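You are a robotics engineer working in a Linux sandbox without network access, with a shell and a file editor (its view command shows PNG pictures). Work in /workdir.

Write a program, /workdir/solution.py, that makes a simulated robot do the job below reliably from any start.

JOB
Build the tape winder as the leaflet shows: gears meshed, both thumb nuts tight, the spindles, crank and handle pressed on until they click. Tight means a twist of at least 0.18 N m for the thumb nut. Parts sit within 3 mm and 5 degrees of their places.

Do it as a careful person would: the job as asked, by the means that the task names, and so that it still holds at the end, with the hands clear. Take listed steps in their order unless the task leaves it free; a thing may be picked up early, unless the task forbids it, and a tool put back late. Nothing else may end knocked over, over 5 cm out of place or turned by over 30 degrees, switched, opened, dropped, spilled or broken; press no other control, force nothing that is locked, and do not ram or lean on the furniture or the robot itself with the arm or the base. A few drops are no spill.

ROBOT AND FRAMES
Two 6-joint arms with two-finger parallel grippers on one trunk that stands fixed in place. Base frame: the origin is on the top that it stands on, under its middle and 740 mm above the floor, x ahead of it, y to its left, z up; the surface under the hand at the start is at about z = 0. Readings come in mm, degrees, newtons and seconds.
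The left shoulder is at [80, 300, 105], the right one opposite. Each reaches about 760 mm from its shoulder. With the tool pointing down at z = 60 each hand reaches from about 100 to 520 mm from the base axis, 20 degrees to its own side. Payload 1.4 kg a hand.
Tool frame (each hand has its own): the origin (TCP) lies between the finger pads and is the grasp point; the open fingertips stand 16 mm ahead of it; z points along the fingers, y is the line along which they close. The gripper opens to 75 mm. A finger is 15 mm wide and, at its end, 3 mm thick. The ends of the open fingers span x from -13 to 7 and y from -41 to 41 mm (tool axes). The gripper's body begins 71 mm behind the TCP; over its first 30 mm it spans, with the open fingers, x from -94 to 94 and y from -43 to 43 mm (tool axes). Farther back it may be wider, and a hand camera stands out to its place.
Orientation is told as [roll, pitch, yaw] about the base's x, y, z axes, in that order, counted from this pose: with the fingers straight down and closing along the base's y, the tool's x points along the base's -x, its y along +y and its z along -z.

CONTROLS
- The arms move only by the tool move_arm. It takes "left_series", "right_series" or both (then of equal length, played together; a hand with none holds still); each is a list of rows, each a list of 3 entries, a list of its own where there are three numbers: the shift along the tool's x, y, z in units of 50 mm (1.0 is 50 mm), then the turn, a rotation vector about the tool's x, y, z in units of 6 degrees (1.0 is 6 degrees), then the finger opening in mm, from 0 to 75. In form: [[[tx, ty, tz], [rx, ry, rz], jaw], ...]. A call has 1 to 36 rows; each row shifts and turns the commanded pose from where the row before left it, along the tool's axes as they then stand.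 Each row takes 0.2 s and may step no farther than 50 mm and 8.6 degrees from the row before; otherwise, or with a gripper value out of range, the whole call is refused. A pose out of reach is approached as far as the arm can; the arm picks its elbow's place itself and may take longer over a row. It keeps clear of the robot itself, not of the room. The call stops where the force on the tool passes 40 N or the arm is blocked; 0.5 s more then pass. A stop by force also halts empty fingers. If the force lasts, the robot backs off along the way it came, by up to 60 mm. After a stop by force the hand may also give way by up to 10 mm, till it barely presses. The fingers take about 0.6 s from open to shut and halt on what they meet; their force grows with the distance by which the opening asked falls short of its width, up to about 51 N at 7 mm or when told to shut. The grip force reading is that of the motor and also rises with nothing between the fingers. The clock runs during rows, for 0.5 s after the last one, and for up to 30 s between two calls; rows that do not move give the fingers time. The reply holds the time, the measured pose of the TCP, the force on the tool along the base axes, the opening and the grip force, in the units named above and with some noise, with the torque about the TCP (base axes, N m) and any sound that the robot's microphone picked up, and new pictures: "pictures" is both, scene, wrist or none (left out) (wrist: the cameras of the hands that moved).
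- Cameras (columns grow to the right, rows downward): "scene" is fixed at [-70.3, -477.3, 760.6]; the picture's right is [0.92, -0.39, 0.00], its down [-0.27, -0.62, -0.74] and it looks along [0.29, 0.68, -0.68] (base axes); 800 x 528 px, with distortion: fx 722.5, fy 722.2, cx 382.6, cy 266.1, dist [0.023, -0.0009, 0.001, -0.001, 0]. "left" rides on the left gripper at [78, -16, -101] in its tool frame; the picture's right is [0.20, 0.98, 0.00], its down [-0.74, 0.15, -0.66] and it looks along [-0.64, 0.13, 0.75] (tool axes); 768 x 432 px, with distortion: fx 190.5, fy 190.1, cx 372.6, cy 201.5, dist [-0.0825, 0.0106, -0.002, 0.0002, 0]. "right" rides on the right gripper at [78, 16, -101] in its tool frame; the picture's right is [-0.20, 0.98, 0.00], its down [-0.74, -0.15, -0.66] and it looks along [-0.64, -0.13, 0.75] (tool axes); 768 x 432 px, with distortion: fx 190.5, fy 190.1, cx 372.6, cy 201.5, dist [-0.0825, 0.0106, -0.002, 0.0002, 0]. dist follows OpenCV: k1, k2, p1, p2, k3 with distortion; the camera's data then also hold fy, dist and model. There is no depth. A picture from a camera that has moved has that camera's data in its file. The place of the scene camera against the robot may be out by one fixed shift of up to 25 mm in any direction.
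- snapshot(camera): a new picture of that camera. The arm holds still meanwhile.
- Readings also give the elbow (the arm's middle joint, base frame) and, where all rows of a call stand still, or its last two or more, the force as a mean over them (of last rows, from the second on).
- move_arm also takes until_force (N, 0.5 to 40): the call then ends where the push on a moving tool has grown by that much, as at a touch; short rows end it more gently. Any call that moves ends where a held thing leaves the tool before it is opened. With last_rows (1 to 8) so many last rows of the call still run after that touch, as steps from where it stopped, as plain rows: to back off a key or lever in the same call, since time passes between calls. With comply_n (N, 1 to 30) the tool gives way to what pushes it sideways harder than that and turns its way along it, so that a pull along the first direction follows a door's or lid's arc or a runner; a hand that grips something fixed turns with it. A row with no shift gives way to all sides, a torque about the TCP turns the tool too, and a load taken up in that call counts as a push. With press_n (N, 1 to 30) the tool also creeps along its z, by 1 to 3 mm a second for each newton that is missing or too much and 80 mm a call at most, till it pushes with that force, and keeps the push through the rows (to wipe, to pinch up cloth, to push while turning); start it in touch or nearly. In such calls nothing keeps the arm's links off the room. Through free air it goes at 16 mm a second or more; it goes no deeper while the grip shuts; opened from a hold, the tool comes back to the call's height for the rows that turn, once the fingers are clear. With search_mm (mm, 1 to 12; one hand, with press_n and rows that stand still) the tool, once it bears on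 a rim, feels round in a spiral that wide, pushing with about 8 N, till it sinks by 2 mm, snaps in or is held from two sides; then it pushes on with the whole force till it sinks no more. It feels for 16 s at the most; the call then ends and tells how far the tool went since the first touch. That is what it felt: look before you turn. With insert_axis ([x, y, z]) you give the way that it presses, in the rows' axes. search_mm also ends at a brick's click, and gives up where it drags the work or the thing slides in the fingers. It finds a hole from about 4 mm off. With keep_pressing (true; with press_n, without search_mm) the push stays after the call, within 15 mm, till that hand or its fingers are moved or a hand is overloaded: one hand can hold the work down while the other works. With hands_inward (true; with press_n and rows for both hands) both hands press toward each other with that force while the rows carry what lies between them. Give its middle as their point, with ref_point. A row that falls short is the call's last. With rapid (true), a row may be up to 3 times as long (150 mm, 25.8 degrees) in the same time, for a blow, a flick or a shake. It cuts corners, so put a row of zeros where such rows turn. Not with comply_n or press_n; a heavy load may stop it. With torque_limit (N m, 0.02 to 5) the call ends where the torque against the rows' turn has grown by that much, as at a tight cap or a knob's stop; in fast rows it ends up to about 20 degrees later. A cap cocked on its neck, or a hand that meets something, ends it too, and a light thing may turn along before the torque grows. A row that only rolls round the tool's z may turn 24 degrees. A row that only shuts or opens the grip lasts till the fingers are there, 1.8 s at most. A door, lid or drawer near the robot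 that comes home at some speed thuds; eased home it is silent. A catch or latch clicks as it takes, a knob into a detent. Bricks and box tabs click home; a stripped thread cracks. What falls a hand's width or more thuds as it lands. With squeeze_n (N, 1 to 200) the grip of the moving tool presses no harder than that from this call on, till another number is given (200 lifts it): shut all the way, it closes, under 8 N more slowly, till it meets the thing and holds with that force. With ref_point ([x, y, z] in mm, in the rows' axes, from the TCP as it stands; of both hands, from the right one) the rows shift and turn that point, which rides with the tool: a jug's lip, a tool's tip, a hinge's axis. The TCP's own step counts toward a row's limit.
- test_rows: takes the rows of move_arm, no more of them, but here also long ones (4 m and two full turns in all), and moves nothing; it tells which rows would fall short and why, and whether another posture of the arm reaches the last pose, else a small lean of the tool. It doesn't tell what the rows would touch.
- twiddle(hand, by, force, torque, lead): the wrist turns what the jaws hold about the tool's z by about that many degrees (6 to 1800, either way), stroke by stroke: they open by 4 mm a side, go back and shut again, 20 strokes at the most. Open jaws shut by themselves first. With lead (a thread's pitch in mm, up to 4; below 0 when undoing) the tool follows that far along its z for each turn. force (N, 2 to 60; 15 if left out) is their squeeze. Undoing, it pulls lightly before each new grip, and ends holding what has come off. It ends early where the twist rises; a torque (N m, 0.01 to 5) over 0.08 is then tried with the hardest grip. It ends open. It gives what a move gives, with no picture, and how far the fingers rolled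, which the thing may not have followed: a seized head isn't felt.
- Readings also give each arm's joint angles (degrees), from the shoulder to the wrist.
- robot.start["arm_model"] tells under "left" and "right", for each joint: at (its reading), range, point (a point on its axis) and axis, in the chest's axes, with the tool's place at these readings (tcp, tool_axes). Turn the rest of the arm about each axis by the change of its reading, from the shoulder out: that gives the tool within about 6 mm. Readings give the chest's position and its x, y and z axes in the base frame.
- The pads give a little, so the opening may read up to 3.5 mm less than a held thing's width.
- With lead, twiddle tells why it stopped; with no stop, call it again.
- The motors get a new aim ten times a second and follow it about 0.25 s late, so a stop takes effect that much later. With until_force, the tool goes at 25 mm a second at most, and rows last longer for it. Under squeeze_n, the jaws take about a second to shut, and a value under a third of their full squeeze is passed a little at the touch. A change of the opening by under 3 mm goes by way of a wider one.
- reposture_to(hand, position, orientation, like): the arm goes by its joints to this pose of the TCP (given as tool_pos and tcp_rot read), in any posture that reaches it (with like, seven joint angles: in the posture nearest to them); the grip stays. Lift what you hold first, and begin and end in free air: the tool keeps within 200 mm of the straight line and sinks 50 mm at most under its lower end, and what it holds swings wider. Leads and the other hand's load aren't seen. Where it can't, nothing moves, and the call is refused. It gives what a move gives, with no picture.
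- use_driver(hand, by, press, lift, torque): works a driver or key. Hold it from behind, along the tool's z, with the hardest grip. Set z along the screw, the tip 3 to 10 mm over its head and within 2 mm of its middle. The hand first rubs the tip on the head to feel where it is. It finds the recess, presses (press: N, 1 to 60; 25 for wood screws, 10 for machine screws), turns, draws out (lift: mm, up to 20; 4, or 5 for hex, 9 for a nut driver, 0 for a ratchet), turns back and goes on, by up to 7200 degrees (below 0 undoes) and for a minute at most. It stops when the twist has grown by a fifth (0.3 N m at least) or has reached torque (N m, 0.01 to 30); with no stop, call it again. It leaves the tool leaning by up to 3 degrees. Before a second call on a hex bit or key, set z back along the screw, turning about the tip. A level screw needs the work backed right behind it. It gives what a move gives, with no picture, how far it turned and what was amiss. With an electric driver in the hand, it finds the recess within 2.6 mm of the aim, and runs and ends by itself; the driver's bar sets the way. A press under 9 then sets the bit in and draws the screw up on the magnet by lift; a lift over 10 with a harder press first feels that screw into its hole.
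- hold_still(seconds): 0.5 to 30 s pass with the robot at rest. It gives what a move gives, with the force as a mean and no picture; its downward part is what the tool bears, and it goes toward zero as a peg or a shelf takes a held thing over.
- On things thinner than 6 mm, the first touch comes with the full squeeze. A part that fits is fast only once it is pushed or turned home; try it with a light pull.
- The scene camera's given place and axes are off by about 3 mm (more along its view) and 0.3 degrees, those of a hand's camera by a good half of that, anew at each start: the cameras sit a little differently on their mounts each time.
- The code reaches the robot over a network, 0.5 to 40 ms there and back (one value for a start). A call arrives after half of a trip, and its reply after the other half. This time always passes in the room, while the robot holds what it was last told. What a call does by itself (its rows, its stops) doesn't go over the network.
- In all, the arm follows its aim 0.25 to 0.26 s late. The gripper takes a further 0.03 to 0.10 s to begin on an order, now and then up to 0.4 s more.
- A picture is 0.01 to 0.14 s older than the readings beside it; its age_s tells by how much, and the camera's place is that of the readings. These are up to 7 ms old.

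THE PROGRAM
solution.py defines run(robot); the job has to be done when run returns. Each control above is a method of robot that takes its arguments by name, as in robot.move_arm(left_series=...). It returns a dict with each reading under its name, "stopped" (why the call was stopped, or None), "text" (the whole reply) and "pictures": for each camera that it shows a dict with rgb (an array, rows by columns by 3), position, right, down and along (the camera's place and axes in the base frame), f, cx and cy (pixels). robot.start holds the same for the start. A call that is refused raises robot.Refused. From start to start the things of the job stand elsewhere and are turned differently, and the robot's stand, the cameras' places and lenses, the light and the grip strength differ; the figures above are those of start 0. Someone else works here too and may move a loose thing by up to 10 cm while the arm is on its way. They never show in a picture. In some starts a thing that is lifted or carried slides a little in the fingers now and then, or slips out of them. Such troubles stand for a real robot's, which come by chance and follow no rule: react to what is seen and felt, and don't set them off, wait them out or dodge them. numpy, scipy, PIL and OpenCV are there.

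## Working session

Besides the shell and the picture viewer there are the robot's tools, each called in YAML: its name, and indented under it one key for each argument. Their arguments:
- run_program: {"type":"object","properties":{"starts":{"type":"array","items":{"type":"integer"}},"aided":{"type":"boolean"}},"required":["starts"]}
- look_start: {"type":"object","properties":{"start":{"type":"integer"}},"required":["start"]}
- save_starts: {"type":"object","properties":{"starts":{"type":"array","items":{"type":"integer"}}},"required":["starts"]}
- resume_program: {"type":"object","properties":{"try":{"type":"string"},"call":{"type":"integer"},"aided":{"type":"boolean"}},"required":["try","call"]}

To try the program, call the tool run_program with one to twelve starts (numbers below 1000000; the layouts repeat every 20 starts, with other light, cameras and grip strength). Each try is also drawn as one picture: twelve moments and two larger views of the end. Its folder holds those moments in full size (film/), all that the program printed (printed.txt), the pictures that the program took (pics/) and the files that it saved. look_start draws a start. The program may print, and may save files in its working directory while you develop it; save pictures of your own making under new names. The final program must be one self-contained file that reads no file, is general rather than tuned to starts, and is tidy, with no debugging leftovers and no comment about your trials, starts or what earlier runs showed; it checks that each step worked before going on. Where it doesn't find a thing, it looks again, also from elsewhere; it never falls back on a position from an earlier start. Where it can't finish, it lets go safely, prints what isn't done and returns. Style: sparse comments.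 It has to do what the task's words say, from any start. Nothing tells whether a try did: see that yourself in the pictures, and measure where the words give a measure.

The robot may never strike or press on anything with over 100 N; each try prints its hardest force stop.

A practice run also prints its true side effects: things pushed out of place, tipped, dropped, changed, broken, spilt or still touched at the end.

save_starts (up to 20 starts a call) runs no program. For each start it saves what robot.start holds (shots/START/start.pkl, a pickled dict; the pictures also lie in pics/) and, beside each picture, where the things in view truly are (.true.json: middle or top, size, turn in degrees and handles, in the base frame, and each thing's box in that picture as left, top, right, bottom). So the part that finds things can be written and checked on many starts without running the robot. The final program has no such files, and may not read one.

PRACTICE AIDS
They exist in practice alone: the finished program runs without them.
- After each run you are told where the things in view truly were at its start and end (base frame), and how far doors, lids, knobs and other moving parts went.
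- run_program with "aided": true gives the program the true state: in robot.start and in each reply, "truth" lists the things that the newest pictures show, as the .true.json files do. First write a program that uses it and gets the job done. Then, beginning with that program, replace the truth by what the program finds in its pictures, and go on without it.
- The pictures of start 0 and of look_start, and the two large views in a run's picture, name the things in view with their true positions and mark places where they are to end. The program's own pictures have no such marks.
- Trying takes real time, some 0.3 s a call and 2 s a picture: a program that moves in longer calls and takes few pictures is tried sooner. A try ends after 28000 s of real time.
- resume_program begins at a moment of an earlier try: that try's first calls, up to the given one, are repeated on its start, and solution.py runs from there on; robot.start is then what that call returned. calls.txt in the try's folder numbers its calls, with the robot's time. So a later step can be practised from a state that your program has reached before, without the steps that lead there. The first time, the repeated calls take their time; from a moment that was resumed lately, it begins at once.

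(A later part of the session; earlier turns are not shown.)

```bash
cd /workdir; cat src/e_world.py; cat solution.py; cat dev/harness.py dev/build.py dev/log.sh
```

```text
# ---------------------------------------------------------------- what is where

TOOL = "tool"


class Body:
    """A part. `T` is its pose on its parent: the table (None), the tool or the base."""

    def __init__(self, kind, index):
        self.kind, self.index = kind, index
        self.T, self.parent = None, None
        self.state = slice(24 + 6 * index, 30 + 6 * index)


class World:
    """The filter. Its first 24 states: joint offsets, the stand's height and tilt, sag, the camera's mount, and a
    leftover error that fades as the arm moves on. Six more follow for each body, and for the fingers' outline."""
    ARM = np.r_[[2.5 * DEG] * 6, 5, [.8 * DEG] * 2, [.5 * DEG] * 3, spread(2, .25), spread(.6, .18)]

    def __init__(self, arm):
        self.arm = arm
        self.bodies = [Body(kind, i) for i, kind in enumerate(KIT)]
        self.base, self.fingers = self.bodies[0], Body(None, len(KIT))
        self.fingers.T, self.fingers.parent = np.eye(4), TOOL
        self.given_mount = inv(arm.read) @ self.given_camera(arm.robot.start)
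        self.x, self.last = np.zeros(24), arm.read
        self.forget()

    def forget(self):
        self.P = np.diag(np.r_[self.ARM, np.zeros(6 * len(KIT)), spread(.3, .2)] ** 2)
        for body in self.known():
            self.set(body, body.T, self.doubt(body))

    @staticmethod
    def doubt(body, height=.4):
        return spread((25, 25, height), (.1, .1, 12 if body.kind.turns or body.kind.teeth else 0))

    @staticmethod
    def given_camera(reply):
        picture = reply["pictures"]["left"]
        return frame(picture["position"], [picture[k] for k in ("right", "down", "along")])

    def known(self):
        return [b for b in self.bodies if b.T is not None]

    def set(self, body, T, sigma, parent=None):
        body.T, body.parent = T, parent
        self.P[body.state] = self.P[:, body.state] = 0
        self.loosen(body, sigma)

    def loosen(self, body, sigma):
        self.P[body.state, body.state] += np.diag(np.square(sigma))

    def tool_at(self, q, x):
        _, pivots, _ = self.arm.chain(q)
        out = norm(pivots[:, :2] - pivots[0, :2], axis=1)
        sag = np.r_[0, x[9:12] * (out[4] - out[1:4]) / 250, 0, 0]
        stand = nudged(pose(pivots[0]), np.r_[0, 0, x[6:9], 0]) @ pose(-pivots[0])
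        return nudged(stand @ self.arm.fk(q + x[:6] + sag), x[18:24])

    def tool(self):
        return self.tool_at(self.arm.q, self.x)

    def reading_for(self, goal):
        """What the arm will read with the tool truly at the goal."""
        read, q = goal, self.arm.q
        for _ in range(4):
            q = self.arm.ik(read, q)
            read = goal @ inv(self.tool_at(q, self.x)) @ self.arm.fk(q)
        return read

    def place_of(self, body):
        return body.T if body.parent is None else (self.tool() if body.parent is TOOL else self.base.T) @ body.T

    def view(self):
        """The picture of the last reply."""
        arm = self.arm
        read = self.given_camera(arm.reply) @ inv(self.given_mount)
        view = View(arm.reply["pictures"]["left"], arm.ik(read), arm.width, nudged(self.given_mount, self.x[12:18]))
        view.read = read
        return view

    def advance(self, view):
        step = between(self.last, view.read)
        keep = .95 * np.exp(-norm(step[:3]) / 120 - norm(step[3:]))
        self.last = view.read
        self.x[18:24] *= keep
        self.P[18:24] *= keep
        self.P[:, 18:24] *= keep
        self.P[18:24, 18:24] += np.diag(self.ARM[18:] ** 2) * (1 - keep ** 2)

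    def arrange(self, view, d=None):
        """Poses of all known bodies for a change `d` of the states; it sets the view's camera to match."""
        d = np.zeros(len(self.P)) if d is None else d
        x = self.x + d[:24]
        view.tool = self.tool_at(view.q, x)
        view.T = view.tool @ nudged(self.given_mount, x[12:18])
        placed = {}
        for body in self.known():
            T = nudged(body.T, d[body.state])
            placed[body] = T if body.parent is None else (view.tool if body.parent is TOOL else placed[self.base]) @ T
        return placed

    def twists(self, view, placed):
        """For each body: how the states shift and turn it against the camera, taken about its own origin."""
        size = len(self.P)

        def own(T, parent, states):
            J = np.zeros((6, size))
            J[:, states] = lever(-T[:3, 3]) @ np.kron(np.eye(2), parent[:3, :3])
            return J

        tool, here = np.zeros((6, size)), self.tool_at(view.q, self.x)
        for i in [*range(12), *range(18, 24)]:
            tool[:, i] = lever(-here[:3, 3]) @ between(here, self.tool_at(view.q, self.x + np.eye(24)[i] * 1e-4)) * 1e4
        camera = tool + own(view.T, view.tool, slice(12, 18))
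        result = {}
        for body, T in {**placed, self.fingers: view.tool}.items():
            if body.parent is None:
                J = own(T, np.eye(4), body.state)
            elif body.parent is TOOL:
                J = tool + own(T, view.tool, body.state)
            else:
                J = own(placed[self.base], np.eye(4), self.base.state) + own(T, placed[self.base], body.state)
            result[body] = lever(T[:3, 3]) @ (J - camera)
        return result

    def evidence(self, view, body, T, edges, scale):
        """Information matrix and vector that the edges give on a body's pose, less what model errors could fake."""
        local, uv, normal, weight = edges
        points = at(T, local)
        seen = view.project(points)
        miss = ((uv - seen) * normal).sum(1)
        g = np.stack([((view.project(points + e * .01) - seen) * normal).sum(1) * 100 for e in np.eye(3)], 1)
        J = np.c_[g, np.cross(points - T[:3, 3], g)]
        w = weight / (scale ** 2 + miss ** 2) * np.exp(-(miss / (5 * scale)) ** 2)
        H, b = J.T @ (J * w[:, None]), J.T @ (w * miss)
        radius = body.kind.radius if body.kind else 40
        ray = points.mean(0) - view.eye
        slack = np.diag(np.r_[[norm(ray) / 550] * 3, [.8 / radius] * 3] ** 2) * scale
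        slack[:3, :3] += np.outer(ray, ray) * (norm(ray) / 500 / radius) ** 2 * scale
        shrink = np.linalg.inv(np.eye(6) + H @ slack)
        return shrink @ H, shrink @ b, np.mean((np.abs(miss) < .7) * weight)

    def blur(self, view, J, T):
        """How far off, in pixels, a body may be expected."""
        return np.sqrt(np.trace(J[:3] @ self.P @ J[:3].T)) * view.K[0, 0] / max(norm(T[:3, 3] - view.eye), 100)

    def fit(self, view, bodies, fingers=False):
        """Fits the bodies to the view. Returns the change of the states, its information, and each body's agreement."""
        size = len(self.P)
        d, H = np.zeros(size), np.zeros((size, size))
        placed = self.arrange(view)
        twists = self.twists(view, placed)
        reach = {b: np.clip(2.5 * self.blur(view, twists[b], placed[b]), 3, 14) for b in bodies}
        widest = max(reach.values(), default=3)
        stages = [(COARSE, 1., 3.), (COARSE, .6, 2.)] * int(widest > 5) + [(COARSE, .3, 1.5), (FINE, 2., .8), (FINE, 1.2, .45)]
        agreement, toothed = {}, set()
        for use, span, scale in stages:
            if span == 2.:
                for body in bodies:
                    turn = view.tooth_turn(body, placed) if body.kind.teeth else None
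                    if turn is not None:
                        body.T = body.T @ upright((0, 0, 0), turn)
                        toothed.add(body)
                placed = self.arrange(view, d)
            edges = {b: view.edges(b, placed, use | TEETH * (b in toothed),
                                   max(3, round(reach[b] * span)) if use == COARSE else span) for b in bodies}
            if fingers:
                edges[self.fingers] = view.finger_edges(view.tool @ nudged(self.fingers.T, d[self.fingers.state]), use, span)
            for _ in range(3):
                H, b, agreement = np.zeros((size, size)), np.zeros(size), {}
                poses = {**placed, self.fingers: view.tool @ nudged(self.fingers.T, d[self.fingers.state])}
                for body, found in edges.items():
                    if found is not None and len(found[0]) > 5:
                        own_H, own_b, agreement[body] = self.evidence(view, body, poses[body], found, scale)
                        H += twists[body].T @ own_H @ twists[body]
                        b += twists[body].T @ own_b
                d = self.P @ np.linalg.solve(np.eye(size) + H @ self.P, b + H @ d)
                placed = self.arrange(view, d)
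        view.found, view.toothed = edges, toothed  #DBG
        return d, H, agreement

    def see(self, view, fingers=False):
        """Takes a picture into the filter, leaving out the bodies that it contradicts. Returns each body's support."""
        self.advance(view)
        placed = self.arrange(view)
        bodies = [b for b in placed if len(view.window(b.kind, placed[b])) >= 20]
        for attempt in range(2):
            d, H, view.agreement = self.fit(view, bodies, fingers)
            placed = self.arrange(view, d)
            view.supports = {b: view.support(b, placed) for b in placed}
            sound = [b for b in bodies if view.supports[b] is None or view.supports[b] > .45]
            if len(sound) == len(bodies):
                break
            bodies = sound
        self.x += d[:24]
        for body in self.known() + [self.fingers]:
            body.T = nudged(body.T, d[body.state])
        self.P = np.linalg.solve(np.eye(len(d)) + self.P @ H, self.P)
        self.P = (self.P + self.P.T) / 2
        return view.supports

    def overlap(self, view, body, T, others, blob):
        """Slides a pose over the table till its outline lies on the blob. Returns their overlap and that pose."""
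        level, best = at(T, body.kind.middle)[2], (0, T)
        centre = view.on_level(blob.mean(0), level)[0]
        for _ in range(3):
            grid = view.window(body.kind, T, 6, 900)
            if len(grid) < 20:
                break
            code, _, colour = view.cast(grid, {**others, body: T})
            mine = code // 64 == body.index
            own = mine & (colour == body.kind.colour)
            there = (sample(view.labels, grid, cv2.INTER_NEAREST) == body.kind.colour) & (own | (code < 0) | (~mine & (colour != body.kind.colour)))
            if own.sum() < 10:
                break
            area = own.sum() * max(1., norm(grid[1:] - grid[:-1], axis=1).min()) ** 2
            score = (own & there).sum() / (own | there).sum() * min(1, 1.3 * area / len(blob))
            best = max(best, (score, T), key=lambda pair: pair[0])
            T = nudged(T, np.r_[centre - view.on_level(grid[own].mean(0), level)[0], 0, 0, 0])
        return best

    def blobs(self, view, colour, placed):
        """Patches of the colour on the table that no known body accounts for."""
        count, labels, stats, _ = cv2.connectedComponentsWithStats(((view.labels == colour) & (view.free > 2)).astype("u1"))
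        for i in np.flatnonzero(stats[1:, 4] >= 25) + 1:
            x, y, w, h = stats[i, :4]
            blob = np.argwhere(labels[y:y + h, x:x + w] == i)[:, ::-1] + [x, y]
            some = blob[::1 + len(blob) // 200]
            code, _, expected = view.cast(some, placed)
            if np.mean((code >= 0) & ((expected == colour) | (expected == ANY))) < .3 and view.rays(blob.mean(0))[0, 2] < -.4:
                yield blob

    def guesses(self, view, body, blob):
        kind = body.kind
        points = view.on_level(blob[::1 + len(blob) // 200], kind.rest + kind.middle[2] * (kind is not BASE))
        yaws = [0.]
        if kind.turns:
            long = np.linalg.eigh(np.cov(points[:, :2].T))[1][:, 1]
            yaws = np.arctan2(-long[0], long[1]) + np.array([0, 180, -12, 12, 168, 192]) * DEG
        for yaw in yaws:
            T = upright((0, 0, kind.rest), yaw)
            T[:2, 3] = points.mean(0)[:2] - at(T, kind.middle)[:2]
            yield T

    def discover(self, view, wanted):
        """Looks in the view for those of the bodies that have no known place. Returns the ones that it found."""
        found = []
        for colour in dict.fromkeys(b.kind.colour for b in wanted):
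            while True:
                placed = self.arrange(view)
                kinds = {b.kind: b for b in wanted[::-1] if b.T is None and b.kind.colour == colour}
                options = []
                for blob in self.blobs(view, colour, placed) if kinds else ():
                    rivals = {**{k: Body(k, 99) for k in KIT if k.colour == colour}, **kinds}
                    tries = [(*self.overlap(view, body, T, placed, blob), body) for body in rivals.values()
                             if .15 < self.bulk(view, body.kind, blob) < 3 for T in self.guesses(view, body, blob)]
                    options += sorted(tries, key=lambda t: t[0])[-1:]
                options = sorted((t for t in options if t[0] > .5 and t[2] in wanted), key=lambda t: -t[0])
                before = len(found)
                for score, T, body in options:
                    body = next((b for b in wanted if b.kind is body.kind and b.T is None), None)
                    if body and self.confirm(view, body, T):
                        found.append(body)
                        dbg("found", body.kind.name, round(score, 2), body.T[:3, 3], heading(body.T) / DEG, view.merit)  #DBG
                if len(found) == before:
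                    break
        return found

    @staticmethod
    def bulk(view, kind, blob):
        """A blob's area against that of the part's outline, were it standing there."""
        centre = view.on_level(blob.mean(0), kind.rest + kind.middle[2] * (kind is not BASE))[0]
        hull = cv2.convexHull(view.project(kind.points - kind.middle + centre).astype("f4"))
        return len(blob) / (cv2.contourArea(hull) + 1)

    def confirm(self, view, body, T):
        """Adopts the pose, or its reverse, if the body's edges bear it out."""
        results = []
        for turn in (0, np.pi) if body.kind.turns else (0,):
            about = pose(body.kind.middle)
            self.set(body, T @ about @ upright((0, 0, 0), turn) @ inv(about), self.doubt(body))
            d, _, agreement = self.fit(view, [body])
            placed = self.arrange(view, d)
            if (view.support(body, placed) or 0) > .6 and body in agreement:
                camera = view.T
                self.arrange(view)
                flat = view.T @ inv(camera) @ placed[body]
                results.append((agreement[body], upright([*flat[:2, 3], T[2, 3]], heading(flat))))
        view.merit = [round(r[0], 2) for r in results]  #DBG
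        merit, T = max(results, key=lambda r: r[0], default=(0, None))
        self.set(body, T if merit > .2 else None, self.doubt(body))
        return body.T is not None
import sys; sys.path.insert(0,'/workdir/dev')
from harness import *
from main import *
def run(robot):
    b=setup(robot); dbg=M.dbg; w=b.world; a=b.arm
    b.survey(); M.dbg_mark('survey')
    def put(kind,xy,z,entry,forces,yaw=0,stop=2,keep=False):
        o=sorted([o for o in w.bodies if o.kind is kind and o.parent is None],key=lambda o:-o.T[1,3])[0]
        seat=upright([*xy,z],yaw); b.pick(o,seat); seat=b.choose_yaw(o,seat)
        b.present(o,seat,entry); M.dbg_mark('over')
        h=b.sink(o,seat,max(stop,entry-z-4))
        if h>max(stop,entry-z-4)+2.7 and forces:
            b.press(6,rows=2,search_mm=4); dbg('search',b.off(o,seat))
        if entry-z-4>stop+3: b.sink(o,seat,stop)
        for f in forces: b.press(f,rows=5); dbg('press',f,b.off(o,seat),a.reply['left_force'])
        if keep: return o,seat
        b.release(o,seat); M.dbg_mark('placed'); return o
    if w.base.T[0,3]>285:
        for k in (0,1): put(PILLAR,RODS[k],16,74.6,[5])
        put(DECK,(30.3,0),50,74.6,[8])
        put(WASHER,RODS[0],58.1,74.6,[],stop=4)
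        put(IDLER,(30.3,PEG),58.1,63.5,[8,14,20,28])
        o,seat=put(NUT,RODS[0],60.1,74.6,[5],stop=13,keep=True)
        for i in range(8):
            r=a.take(b.robot.twiddle(hand='left',by=360 if i<2 else 900,force=15,torque=.25,lead=1.25)); a.aim=a.read; a.jaw=a.width; dbg('tw',b.off(o,seat),a.width,r['left_torque'])
            if b.held: b.held=None; w.set(o,raised(seat,b.off(o,seat)[2]),spread((.3,.3,2),(1,1,0)),w.base)
            w.loosen(o,spread((.2,.2,2),(1,1,0))); w.loosen(w.base,spread((1,1,0),(0,0,1))); a.wait(picture=True); b.look(); dbg('nut',b.off(o,seat),'tool',between(w.tool(),w.place_of(o))[:3],w.base.T[:2,3],heading(w.base.T)/DEG)
            if b.off(o,seat)[2]<.7 and i>1: break
    else:
        put(BEARING,STUDS[0],17.5,23.2,[8]); put(BEARING,STUDS[2],17.5,23.2,[8])
        put(SPINDLE_GEAR,STUDS[0],17.5,24.5,[8]); put(CRANK_GEAR,STUDS[2],17.5,24.5,[8])
        put(DRIVE,STUDS[0],58.2,63.5,[8,14,20,28])
        c=put(CRANK,STUDS[2],46,55.5,[8,14,20,28],yaw=-60*DEG)
        put(HANDLE,at(c.T,[0,-CRANK_ARM,0])[:2],54.4,63,[8,14,20,28])
import sys,os,pickle,time,json,traceback,cv2,numpy as np
sys.path.insert(0,'/workdir/dev')
import build; from show import overlay
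M=build.load()
class Spy:
    def __init__(s,robot,n0=0):
        s._r=robot; s.start=robot.start; s.Refused=robot.Refused; s.n=n0; s.f=open('calls.pkl','ab'); s.loud=False
    def __getattr__(s,name):
        f=getattr(s._r,name)
        def call(**kw):
            r=f(**kw); s.n+=1
            pickle.dump((s.n,name,kw,{k:v for k,v in r.items() if k!='pictures'},{c:{k:(v if k!='rgb' else cv2.imencode('.png',v)[1]) for k,v in p.items()} for c,p in r.get('pictures',{}).items()}),s.f); s.f.flush()
            extra=[l for l in r['text'].split('\n') if not l.startswith(('time','left_','right_','chest','left joints','right joints','stops so'))]
            if r['stopped'] or extra or s.loud: M.dbg(f'   [{s.n} t={r["time"]}]',name,{k:v for k,v in kw.items() if 'series' not in k and k not in('pictures','insert_axis')},r['stopped'],'|'.join(extra)[:300],r['left_force'])
            return r
        return call
def setup(robot,ck=None):
    log=open('log.txt','a'); S={'n':0}
    def dbg(*a): print(*[round(float(x),2) if isinstance(x,(float,np.floating)) else x for x in a],file=log,flush=True)
    def dbg_view(b,v):
        os.makedirs('ov',exist_ok=True); cv2.imwrite(f'ov/{spy.n:03d}.jpg',overlay(M,b.world,v),[1,92])
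        low=' '.join(f'{o.kind.name[:5]}{o.index}:{s:.1f}/{v.agreement.get(o,0):.1f}' for o,s in v.supports.items() if s is not None and (s<.5 or v.agreement.get(o,1)<.3))
        dbg(f'   pic{spy.n} nu',b.world.x[18:21],low)
    M.dbg,M.dbg_view=dbg,dbg_view
    if ck:
        st=pickle.load(open(ck,'rb')); spy=Spy(robot,st['n']); now=robot.start; spy.start=st['start']; b=M.Builder(spy); restore(b,st); b.arm.take(now)
    else:
        spy=Spy(robot); pickle.dump(robot.start,open('start.pkl','wb')); b=M.Builder(spy)
    def dbg_mark(name):
        os.makedirs('ck',exist_ok=True); pickle.dump(state(b),open(f'ck/{spy.n:03d}.pkl','wb')); dbg(f'== {name} call {spy.n} t={b.arm.reply["time"]} real={time.time()-t0:.0f}')
    t0=time.time(); M.dbg_mark=dbg_mark
    return b
def enc(v): return ('B',v.index) if isinstance(v,M.Body) else ('L',[enc(x) for x in v]) if isinstance(v,list) else ('D',[(enc(k),enc(x)) for k,x in v.items()]) if isinstance(v,dict) else ('V',v)
def dec(e,B): return B[e[1]] if e[0]=='B' else [dec(x,B) for x in e[1]] if e[0]=='L' else {dec(k,B):dec(x,B) for k,x in e[1]} if e[0]=='D' else (M.TOOL if isinstance(e[1],str) and e[1]=='tool' else e[1])
def state(b):
    w=b.world; f=lambda o,skip:{k:enc(v) for k,v in o.__dict__.items() if k not in skip}
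    st={k:v for k,v in b.robot.start.items()}; st['pictures']={'left':{k:v for k,v in st['pictures']['left'].items() if k!='rgb'}}
    return dict(n=b.robot.n,start=st,b=f(b,('robot','arm','world')),w=f(w,('arm','bodies')),a=f(b.arm,('robot','reply')),B=[f(o,('kind',)) for o in w.bodies+[w.fingers]])
def restore(b,st):
    B=b.world.bodies+[b.world.fingers]
    for o,d in [(b,st['b']),(b.world,st['w']),(b.arm,st['a'])]+list(zip(B,st['B'])):
        for k,e in d.items(): setattr(o,k,dec(e,B))
def calls(run):
    f=open(f'/workdir/runs/{run}/calls.pkl','rb'); out={}
    while True:
        try: n,name,kw,r,p=pickle.load(f)
        except EOFError: return out
        r['pictures']={c:{k:(v if k!='rgb' else cv2.imdecode(v,1)) for k,v in q.items()} for c,q in p.items()}; out[n]=(name,kw,r)
import glob,sys,re
def source(debug=True):
    s=''.join(open(f).read() for f in sorted(glob.glob('/workdir/src/*.py')))
    if not debug: s=''.join(l for l in s.splitlines(True) if '#DBG' not in l)
    return s
def load():
    import types,numpy as np
    open('/workdir/dev/main.py','w').write(source())
    m=types.ModuleType('main'); m.__file__='/workdir/dev/main.py'; sys.modules['main']=m
    np.set_printoptions(precision=2,suppress=True,linewidth=200)
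    m.dbg=lambda *a: print(*[round(float(x),2) if isinstance(x,(float,np.floating)) else x for x in a])
    exec(compile(source(),'/workdir/dev/main.py','exec'),m.__dict__); return m
if __name__=='__main__': open('/workdir/solution.py','w').write(source(False))
cat /workdir/runs/$1*/log.txt | sed 's/np.float32//g; s/np.float64//g; s/array//g; s/  */ /g; s/\[ /[/g; s/ \]/]/g' | grep -v '^found' | grep -v '^ pic[0-9]* nu \[[^]]*\] $' | cut -c1-${2:-200}
```

```bash
cd /workdir; cat src/c_view.py
```

```text
# ---------------------------------------------------------------- pictures

def colour_map(rgb):
    """Labels each pixel with a colour of the kit, taking the wood in view as the white balance."""
    x = rgb[:260:3, ::3].reshape(-1, 3) + 1.
    warm, cool = np.log(x[:, 0] / x[:, 1]), np.log(x[:, 2] / x[:, 1])
    woody = (x[:, 1] > 60) & (x[:, 0] < 254) & (warm > 0) & (warm < .45) & (cool < -.15) & (cool > -.8)
    usual = np.array([205., 172., 118.])
    gain = usual / np.median(x[woody], 0) if woody.sum() > 200 else 1.
    balanced = (cv2.GaussianBlur(rgb.astype("f4"), (0, 0), .7) * gain).astype("f4")
    h, s, v = cv2.split(cv2.cvtColor(balanced, cv2.COLOR_RGB2HSV))
    labels = np.full(h.shape, OTHER, "u1")
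    labels[(h > 24) & (h < 52)] = WOOD
    labels[(s < .31) | ((h > 170) & (h < 260) & (s < .42))] = GREY
    for colour, lo, hi, least in ((RED, 320, 375, .3), (ORANGE, 15, 24, .45), (ORANGE, 8, 28, .62), (YELLOW, 38, 62, .58),
                                  (GREEN, 85, 155, .3), (TEAL, 155, 198, .25), (BLUE, 205, 245, .5), (PURPLE, 252, 305, .3)):
        labels[((h - lo) % 360 < hi - lo) & (s > least) & (v > 30)] = colour
    cross = cv2.getStructuringElement(cv2.MORPH_CROSS, (3, 3))
    for colour, fringe in ((RED, (ORANGE, OTHER)), (GREEN, (OTHER,)), (TEAL, (GREY, OTHER)), (BLUE, (GREY, OTHER)), (PURPLE, (OTHER,))):
        labels[(cv2.dilate((labels == colour).astype("u1"), cross) > 0) & np.isin(labels, fringe)] = colour
    return labels


def sample(image, uv, mode=cv2.INTER_LINEAR):
    uv = uv.astype("f4")
    if uv.ndim == 2:
        return cv2.remap(image, uv[:, None, 0], uv[:, None, 1], mode)[:, 0]
    return cv2.remap(image, uv[..., 0], uv[..., 1], mode)


class View:
    """A wrist picture; `T` is the camera's present best pose."""

    def __init__(self, picture, q, width, mount):
        self.rgb, self.q, self.width = picture["rgb"], q, width
        self.K = np.array([[picture["f"], 0, picture["cx"]], [0, picture["fy"], picture["cy"]], [0, 0, 1]])
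        self.dist = np.array(picture["dist"], float)
        self.light = cv2.GaussianBlur(self.rgb.astype("f4") ** 2 / 255, (0, 0), .6)
        self.labels = colour_map(self.rgb)
        self.T = mount
        free = np.zeros(self.labels.shape, "u1")
        free[1:262, 1:-1] = 1
        for side in (-1, 1):
            for piece in FINGER_BULK:
                corners = self.project((piece + [0, width / 2, 0]) * [1, side, 1])
                cv2.fillConvexPoly(free, cv2.convexHull(np.round(corners).astype("i4")), 0)
        self.free = cv2.distanceTransform(free, cv2.DIST_L2, 3)

    @property
    def eye(self):
        return self.T[:3, 3]

    def project(self, points):
        Q = (points - self.eye) @ self.T[:3, :3]
        x, y = (Q[:, :2] / np.maximum(Q[:, 2:], 1e-3)).T
        r = np.minimum(x * x + y * y, 9)
        k1, k2, p1, p2, k3 = self.dist
        g = 1 + r * (k1 + r * (k2 + r * k3))
        uv = np.c_[x * g + 2 * p1 * x * y + p2 * (r + 2 * x * x), y * g + p1 * (r + 2 * y * y) + 2 * p2 * x * y]
        return np.clip(uv * self.K.diagonal()[:2] + self.K[:2, 2], -5000, 5000)

    def rays(self, uv):
        xy = cv2.undistortPointsIter(np.asarray(uv, float).reshape(-1, 1, 2), self.K, self.dist, None, None, (1, 14, 0))
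        d = np.c_[xy[:, 0], np.ones(len(xy))] @ self.T[:3, :3].T
        return d / norm(d, axis=1)[:, None]

    def on_level(self, uv, z):
        d = self.rays(uv)
        return self.eye + d * ((z - self.eye[2]) / np.minimum(d[:, 2:], -.05))

    def cast(self, uv, placed):
        """What each pixel should show: a code for body, solid and face (-1 for none), its distance and its colour."""
        rays = self.rays(uv)
        code, depth, colour = np.full(len(rays), -1), np.full(len(rays), 1e4), np.full(len(rays), WOOD)
        for body, T in placed.items():
            to = at(T, body.kind.middle) - self.eye
            near = np.flatnonzero(to @ to - (rays @ to) ** 2 < body.kind.radius ** 2)
            if not len(near):
                continue
            eye, local = at(inv(T), self.eye), rays[near] @ T[:3, :3] + 1e-12
            for i, solid in enumerate(body.kind.solids):
                distance, end = solid.hit(eye, local)
                first = distance < depth[near]
                k = near[first]
                code[k], depth[k], colour[k] = body.index * 64 + i * 2 + end[first], distance[first], solid.colour
        return code, depth, colour

    def across(self, points, tangents):
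        """Pixels of edge points, their normals in the picture, and which of them can be measured at all."""
        uv = self.project(points)
        t = self.project(points + tangents * .05) - uv
        length = norm(t, axis=1)
        Q = (points - self.eye) @ self.T[:3, :3]
        usable = (Q[:, 2] > 20) & (norm(Q[:, :2], axis=1) < 1.9 * Q[:, 2]) & (length > .01)
        return uv, t[:, ::-1] * [-1, 1] / (length[:, None] + 1e-12), usable

    def colour_step(self, uv, normal, colour, reach, masked=True):
        """Offset along each normal to where the colour ends."""
        s = np.arange(-reach - 3, reach + 3.01)
        line = uv[:, None] + s[:, None] * normal[:, None]
        inside = np.where(sample(self.labels, line, cv2.INTER_NEAREST) == colour[:, None], 1., -1.)
        if masked:
            inside *= sample(self.free, line) > 1
        total = np.cumsum(np.c_[np.zeros(len(uv)), inside], 1)
        score, s = (2 * total[:, 3:-3] - total[:, :-6] - total[:, 6:]) / 6, s[2:-3] + .5
        best = (score - .3 * np.abs(s) / reach).argmax(1)
        return s[best], (score[np.arange(len(uv)), best] > .6) * 1.

    def light_step(self, uv, normal, reach, masked=True):
        """Offset along each normal to the nearest clear edge, and a weight for it."""
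        s = np.arange(-reach - 1, reach + 1.01, .25)
        line = uv[:, None] + s[:, None] * normal[:, None]
        along = normal[:, None, ::-1] * [-.6, .6]
        profile = sum(sample(self.light, line + k * along) for k in (-1, 0, 1)) / 3
        slope = norm(profile[:, 4:] - profile[:, :-4], axis=2) / np.sqrt((profile.mean((1, 2)) + 4) / 64)[:, None]
        s = s[3:-3]
        a, b, c = slope[:, :-2], slope[:, 1:-1], slope[:, 2:]
        peaks = np.where((b >= a) & (b > c), b, 0)
        if masked:
            peaks *= sample(self.free, line[:, 3:-3]) > 2.5
        best = np.arange(len(uv)), (peaks * np.exp(-.5 * (s / (reach + .5)) ** 2)).argmax(1)
        a, b, c, strength = a[best], b[best], c[best], peaks[best]
        offset = s[best[1]] + .25 * np.clip(.5 * (a - c) / np.minimum(a - 2 * b + c, -1e-6), -.5, .5)
        return offset, np.minimum(strength / 15, 1) * (strength > 3)

    def edges(self, body, placed, use, reach):
        """The body's clean visible edges: points in its own frame, where the picture has them, normals, weights."""
        T = placed[body]
        parts = [s.outline(at(inv(T), self.eye)) for s in body.kind.solids]
        rows, solid = np.vstack(parts), np.repeat(np.arange(len(parts)), [len(p) for p in parts])
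        points, uses = at(T, rows[:, :3]), rows[:, 6].astype(int)
        uv, normal, keep = self.across(points, rows[:, 3:6] @ T[:3, :3].T)
        keep &= (uses & use > 0) & (sample(self.free, uv) > 3.5)
        if use != COARSE and body.kind is not BASE:
            keep &= (points[:, 2] > 10.5) | (rows[:, 2] > .1)
        if not keep.any():
            return None
        rows, solid, points, uses, uv, normal = (a[keep] for a in (rows, solid, points, uses, uv, normal))
        probes = uv[:, None] + np.array([-1.6, -.25, .25, 1.6])[:, None] * normal[:, None]
        code, depth, colour = (a.reshape(-1, 4) for a in self.cast(probes.reshape(-1, 2), placed))
        gap = depth[:, 1:3] - norm(points - self.eye, axis=1)[:, None]
        own = (code[:, 1:3] // 2 == (body.index * 32 + solid)[:, None]).any(1)
        keep = own & (gap.max(1) > -1.2) & (gap.min(1) > -6) & (code[:, 0] == code[:, 1]) & (code[:, 2] == code[:, 3])
        keep &= (code[:, 1] != code[:, 2]) | (uses == TEETH)
        if body.kind is BASE:
            keep &= (solid > 1) | (code[:, 0] // 64 != code[:, 3] // 64)
        left, right = np.maximum(colour[:, 0], WOOD), np.maximum(colour[:, 3], WOOD)
        if use == COARSE:
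            keep &= left != right
            normal = normal * np.where(left > right, 1, -1)[:, None]
        if not keep.any():
            return None
        uv, normal = uv[keep], normal[keep]
        if use == COARSE:
            offset, weight = self.colour_step(uv, normal, np.maximum(left, right)[keep], reach)
        else:
            offset, weight = self.light_step(uv, normal, reach)
        return rows[keep, :3], uv + offset[:, None] * normal, normal, weight

    def finger_edges(self, tool, use, reach):
        """The same for the wide open fingers, where they show against wood."""
        found = []
        for side in (-1, 1):
            line = (FINGER_LINE + [0, 37.5, 0]) * [1, side, 1]
            local, tangents = np.hstack([[a + (b - a) * t, (b - a) / norm(b - a)] for i in (0, 1, 3, 4, 5)
                                         for a, b in [line[i:i + 2]] for t in np.linspace(.2, .8, int(norm(b - a) / 3))]
                                        ).reshape(2, -1, 3)
            uv, normal, _ = self.across(at(tool, local), tangents @ tool[:3, :3].T)
            normal *= side
            if use == COARSE:
                offset, weight = self.colour_step(uv, normal, np.full(len(uv), GREY), 6, False)
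            else:
                offset, weight = self.light_step(uv, normal, reach, False)
            uv = uv + offset[:, None] * normal
            found.append((local, uv, normal, weight * (sample(self.labels, uv + 3 * normal, cv2.INTER_NEAREST) == WOOD)))
        return tuple(np.concatenate(a) for a in zip(*found))

    def window(self, kind, T, margin=0, count=500):
        """A grid of unhidden pixels round where a part would show."""
        uv = self.project(at(T, kind.points))
        lo, hi = np.maximum(uv.min(0) - margin, 0), np.minimum(uv.max(0) + margin, [767, 262])
        if (hi <= lo).any() or (at(T, kind.middle) - self.eye) @ self.T[:3, 2] < 10:
            return np.zeros((0, 2))
        step = max(1., np.sqrt(np.prod(hi - lo) / count))
        grid = np.mgrid[lo[0]:hi[0]:step, lo[1]:hi[1]:step].reshape(2, -1).T
        return grid[sample(self.free, grid) > 2]

    def support(self, body, placed):
        """The share of the body's visible pixels that have its colour, or None if too little of it is in sight."""
        grid = self.window(body.kind, placed[body])
        if len(grid) < 20:
            return None
        code, _, colour = self.cast(grid, placed)
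        own = (code // 64 == body.index) & (colour == body.kind.colour)
        if own.sum() < 20:
            return None
        return np.mean(sample(self.labels, grid[own], cv2.INTER_NEAREST) == body.kind.colour)

    def tooth_turn(self, body, placed):
        """The turn that brings a gear's model teeth onto those in the picture, or None if they don't show."""
        T, teeth = placed[body], body.kind.teeth
        a = np.arange(teeth * 10) * 2 * np.pi / (teeth * 10)
        rim, disc = (at(T, np.c_[r * np.cos(a), r * np.sin(a), 0 * a + body.kind.solids[0].z1])
                     for r in (teeth, teeth - 4.5))
        uv = self.project(rim)
        fine = norm(np.roll(uv, 10, 0) - uv, axis=1) > 4
        clear = fine & (self.cast(uv, placed)[0] == body.index * 64 + 1) & (sample(self.free, uv) > 3)
        if clear.sum() < 50:
            return None
        gap = norm(np.sqrt(sample(self.light, uv)) - np.sqrt(sample(self.light, self.project(disc))), axis=1)
        gap = (gap - sum(np.roll(gap, k) for k in range(-5, 5)) / 10)[clear]
        wave = -(gap * np.exp(1j * teeth * a[clear])).sum()
        return np.angle(wave) / teeth if abs(wave) > .4 * np.abs(gap).sum() else None
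```

```bash
cd /workdir; sh dev/log.sh 007_start4 260 | tail -n +48; ls runs/007_start4 runs/007_start4/film
```

```text
 at grip [0.01 -0.96 0.05]
 held 10.5 60.2 [0.59 -0.37 38.76]
yaw 0.08
 pic40 nu [0.34 -0.06 0.05] pilla14:0.4/0.0
 in hand 10.5 [0.58 -0.29 38.86] [-0.1 0.55 -21.1]
 align [-0.27 -1.56 1.09] [0.34 0.16 0.92]
 align [-0.37 0.04 0.19] [-0.02 0.11 -0.46]
 over [0.43 0.03 10.83 0.01 -0.11 0.47]
== over call 41 t=137.8 real=250
 sunk 3.0 [0.95 -0.19 3.84 -0.02 -0.21 0.47] [-0.4, -0.8, 1.3]
press 8 [0.65 -0.11 -0.19 0.13 -0.04 0.46] [1.9, -2.3, 8.9]
 pic45 nu [0.55 -0.37 -0.1] pilla14:0.4/0.0
 left at [0.04 0.04 -0.49 -0.07 -0. 0.49]
== placed call 45 t=144.7 real=265
grip crank gear 0.09 51.2 0.0 [-51.2 16.07 106.25 57.68 90. 0.]
 align [-1.98 -0.97 -0.33] [0.41 0.43 0.13]
 align [-0.78 2.03 0.67] [-0.33 0.1 -0.14]
 align [0.62 -1.07 -0.93] [0.2 -0.03 -0.05]
 align [-0.58 -0.47 0.87] [0.03 0.09 0.05]
 at grip [-0.29 -0.75 -1.13]
 at grip [0.51 -0.24 0.31]
 held 18.3 60.0 [0.5 -0.89 28.7]
yaw 2.81
 in hand 18.3 [0.51 -0.68 28.48] [0.19 1.24 -57.7]
 align [1.07 -1.93 0.02] [0.85 0.02 1.34]
 align [-0.43 -0.53 0.52] [0. -0.03 -0.12]
 over [0.34 0.61 10.48 -0.01 0.03 0.12]
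== over call 55 t=176.6 real=316
 sunk 3.0 [0.55 -0.58 5.49 -0.29 -0.03 0.13] [-0.1, -0.8, 3.2]
press 8 [-0.03 -1.38 0.05 -0.41 0.16 0.13] [1.0, -1.4, 8.4]
 pic59 nu [0.29 -0.3 -0.38] beari6:0.5/0.9
 left at [0.08 0.08 -0.07 -0.08 -0.06 1.44]
== placed call 59 t=183.5 real=333
grip drive spindle 4.08 -58.59 8.0 [58.59 52.94 47.38 71.68 90. -0.]
 align [2.01 0.08 1.21] [-0.61 0.18 -0.12]
 align [0.01 -0.32 1.91] [-0.22 -0.03 0.42]
 at grip [0.05 -0.72 -0.96]
 at grip [0.05 -0.61 -0.96]
 at grip [-0.05 -0.22 -0.37]
 held 7.4 59.9 [2.5 -0.79 27.93]
yaw 3.92
 pic67 nu [-0.13 0.2 0.01] drive16:0.8/0.1
 in hand 7.4 [2.37 -0.76 27.68] [4.06 -7.58 59.05]
 align [-0.33 0.49 -0.6] [0.62 0.05 -0.21]
 align [-1.23 1.09 -0.7] [0.04 -0.01 0.05]
 align [-0.63 -0.71 -0.1] [-0.1 0.17 -0.27]
 align [0.17 -0.21 0.5] [0.17 0.26 -0.05]
 over [-0.07 0.13 8.88 -0.13 -0.28 0.05]
== over call 70 t=212.5 real=385
 sunk 2 [-0.64 0.42 1.96 -0.1 -0.19 0.05] [0.1, -0.5, 2.2]
 [72 t=215.5] move_arm {'press_n': 8} None heard: snap [3.2, -1.1, 9.7]
press 8 [-0.68 0.01 -1.34 -0.1 -0.19 0.05] [3.2, -1.1, 9.7]
press 14 [-0.66 -0.13 -1.52 -0.35 -0.64 0.03] [1.1, -0.2, 14.2]
press 20 [-0.41 -0.41 -1.89 -0.49 -1.11 -0.07] [0.6, -1.0, 19.5]
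press 28 [-1.6 0.36 -3.83 -0.65 -1.59 0.03] [-1.0, -0.3, 26.6]
 [76 t=221.5] move_arm {} stopped in row 2 (left hand): the force on the tool passed its limit at 40 N (the readings are from after the stop); the commanded pose is now the measured one stopped in row 2 (left hand): the force on the tool passed its limit at 40
 pic77 nu [-0.22 0.31 -0.12] beari6:0.5/0.9 drive16:0.9/0.2
 left at [0.02 -0.07 0.26 0.12 -0.11 0.02]
== placed call 77 t=223.8 real=417
grip crank 9.03 73.82 0.0 [-45.37 26.45 94.51 59.05 90. 28.45]
 align [-3.2 2.61 -0.23] [0.32 0.52 -0.11]
 align [0. 0.31 0.27] [0.28 -0.08 -0.08]
 at grip [0.68 0.33 -0.58]
 held 20.8 59.9 [0.17 -0.14 18.56]
 pic83 nu [-0.03 0.31 0.08] spind2:0.2/0.0
 in hand 20.8 [-0.07 -0.05 18.58] [0.49 0.81 -70.09]
 align [2.92 -1.35 2.4] [-0.26 0.36 0.16]
 align [0.02 -0.25 -0.3] [-0.02 -0.12 0.35]
 over [-0.1 0.25 13.77 0.02 0.12 -0.35]
== over call 84 t=248.5 real=457
 sunk 5.5 [0.06 0.13 5.77 0.02 0.12 -0.35] [-0.3, -0.8, 1.5]
 sunk 2 [0.1 -0.13 2.16 0.12 0.14 -0.45] [0.7, -0.6, 2.1]
 [87 t=252.6] move_arm {'press_n': 8} None heard: snap [1.9, -1.5, 9.1]
press 8 [0.64 0.06 -1.2 0.04 0.02 -0.34] [1.9, -1.5, 9.1]
press 14 [0.57 -0.19 -1.4 -0.06 -0. -0.34] [3.0, -2.2, 14.1]
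press 20 [-0.02 -0.46 -1.84 -0.21 -0.24 -0.43] [3.1, -1.8, 20.4]
press 28 [-1.52 0. -3. -0.58 0.08 -0.43] [2.5, -0.1, 27.3]
 [91 t=258.2] move_arm {} stopped in row 1 (left hand): the force on the tool passed its limit at 40 N (the readings are from after the stop); the commanded pose is now the measured one stopped in row 1 (left hand): the force on the tool passed its limit at 40
 pic92 nu [0.46 0.53 0.05] spind2:0.2/0.0
 left at [-0.13 0.09 -1.72 -0.12 -0.1 0.13]
== placed call 92 t=260.6 real=486
grip handle 10.09 -48.71 20.0 [48.71 57.59 39.56 62.85 90. -0.]
 align [6.7 -0.48 9.59] [-1.26 -1.27 0.43]
 align [-1.9 2.12 -3.01] [0.88 0.7 -0.04]
 align [-0.9 -0.58 -2.81] [0.17 0.27 -0.1]
 align [1. -0.98 2.19] [-0.54 -0.29 -0.13]
 at grip [-0.97 2.6 -9.42]
 at grip [-1.27 2.48 -8.32]
 at grip [-0.97 2.47 -6.42]
 held 17.3 60.1 [7.8 0.87 27.63]
yaw 0.14
 pic104 nu [0. 0.32 -0.34] crank5:0.8/0.3
 in hand 17.3 [7.61 0.91 27.35] [8.72 -18.82 48.5]
 align [-1.09 -2.09 2.84] [0.33 0.05 0.3]
 align [0.81 -0.49 0.34] [0.11 -0.14 -0.2]
 align [-0.69 0.31 -0.66] [-0.08 0.07 0.01]
 over [0.75 -0.18 13.27 0.09 -0.06 -0.]
== over call 106 t=300.6 real=551
 sunk 4.6 [0.44 -2.93 8.55 -0.66 -0.2 -0.28] [-2.4, 1.6, 5.1]
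 [108 t=306.6] move_arm {'press_n': 6, 'search_mm': 4} stopped in row 2 (left hand): it sank and bears again, or is held from two sides; the commanded pose is now the measured one the left tool went since the first touch: [6.4, -0.5, -8.5]|stopped in row 2 (le
search [7.71 -3.72 0.06 -1.94 -0.91 -0.11]
press 8 [9.61 -5.54 -0.34 -2.46 -1.52 -0.12] [-0.2, -0.5, 9.6]
press 14 [11.96 -7.75 -0.63 -3.31 -2.36 -0.18] [-2.2, 1.3, 12.9]
press 20 [14.32 -10.23 -2.84 -4.09 -3.14 -0.13] [-2.7, 2.6, 19.1]
 [112 t=312.8] move_arm {'press_n': 28} stopped in row 5 (left hand): the force on the tool passed its limit at 40 N (the readings are from after the stop); the commanded pose is now the measured one stopped in row 5 (left hand): the force on the tool passed i
press 28 [8.71 -7.69 -26.39 -3.54 -1.77 -0.4] [-1.8, 0.7, -0.1]
 pic114 nu [-0.04 0.37 -0.55] crank3:0.3/0.0 crank5:0.5/0.3 handl17:0.0/0.0
 left at [0. 0. 0. 0. 0. -0.44]
== placed call 114 t=316.2 real=592
runs/007_start4:
calls.pkl
calls.txt
ck
film
film.png
log.txt
ov
pics
printed.txt
solution.py
start.pkl

runs/007_start4/film:
00_0s.png
01_27s.png
02_43s.png
03_88s.png
04_109s.png
05_126s.png
06_153s.png
07_174s.png
08_205s.png
09_246s.png
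10_276s.png
11_316s.png
```

```bash
cd /workdir; ls runs/007_start4/ov; cat dev/mont.py; python3 - <<'E'
import cv2,numpy as np
ims=[cv2.imread(f'runs/007_start4/ov/{n}.jpg') for n in ('092','104')]
print([i.shape for i in ims])
cv2.imwrite('/tmp/m.png',np.vstack(ims))
E
```

```text
001.jpg
002.jpg
003.jpg
004.jpg
005.jpg
006.jpg
007.jpg
012.jpg
014.jpg
020.jpg
021.jpg
026.jpg
028.jpg
033.jpg
034.jpg
038.jpg
040.jpg
045.jpg
046.jpg
052.jpg
054.jpg
059.jpg
060.jpg
065.jpg
067.jpg
077.jpg
078.jpg
081.jpg
083.jpg
092.jpg
093.jpg
102.jpg
104.jpg
114.jpg
import sys,cv2,numpy as np
def mont(files,out,cols=2,scale=1.0,crop=None):
    ims=[]
    for f in files:
        im=cv2.imread(f) if isinstance(f,str) else f
        if crop: im=im[crop[1]:crop[3],crop[0]:crop[2]]
        im=cv2.resize(im,None,fx=scale,fy=scale,interpolation=cv2.INTER_CUBIC if scale>1 else cv2.INTER_AREA)
        if isinstance(f,str): cv2.putText(im,f.split('/')[-1][:-4],(3,14),0,0.5,(255,255,255),1)
        ims.append(im)
    h=max(i.shape[0] for i in ims); w=max(i.shape[1] for i in ims)
    ims=[cv2.copyMakeBorder(i,0,h-i.shape[0],0,w-i.shape[1],0) for i in ims]
    while len(ims)%cols: ims.append(np.zeros_like(ims[0]))
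    cv2.imwrite(out,np.vstack([np.hstack(ims[r:r+cols]) for r in range(0,len(ims),cols)]))
if __name__=='__main__':
    import argparse
    a=argparse.ArgumentParser(); a.add_argument('f',nargs='+'); a.add_argument('-c',type=int,default=2); a.add_argument('-s',type=float,default=1); a.add_argument('-x',default=None); a.add_argument('-o',default='/tmp/m.png')
    a=a.parse_args(); mont(a.f,a.o,a.c,a.s,[int(v) for v in a.x.split(',')] if a.x else None)
[(540, 1536, 3), (540, 1536, 3)]
```

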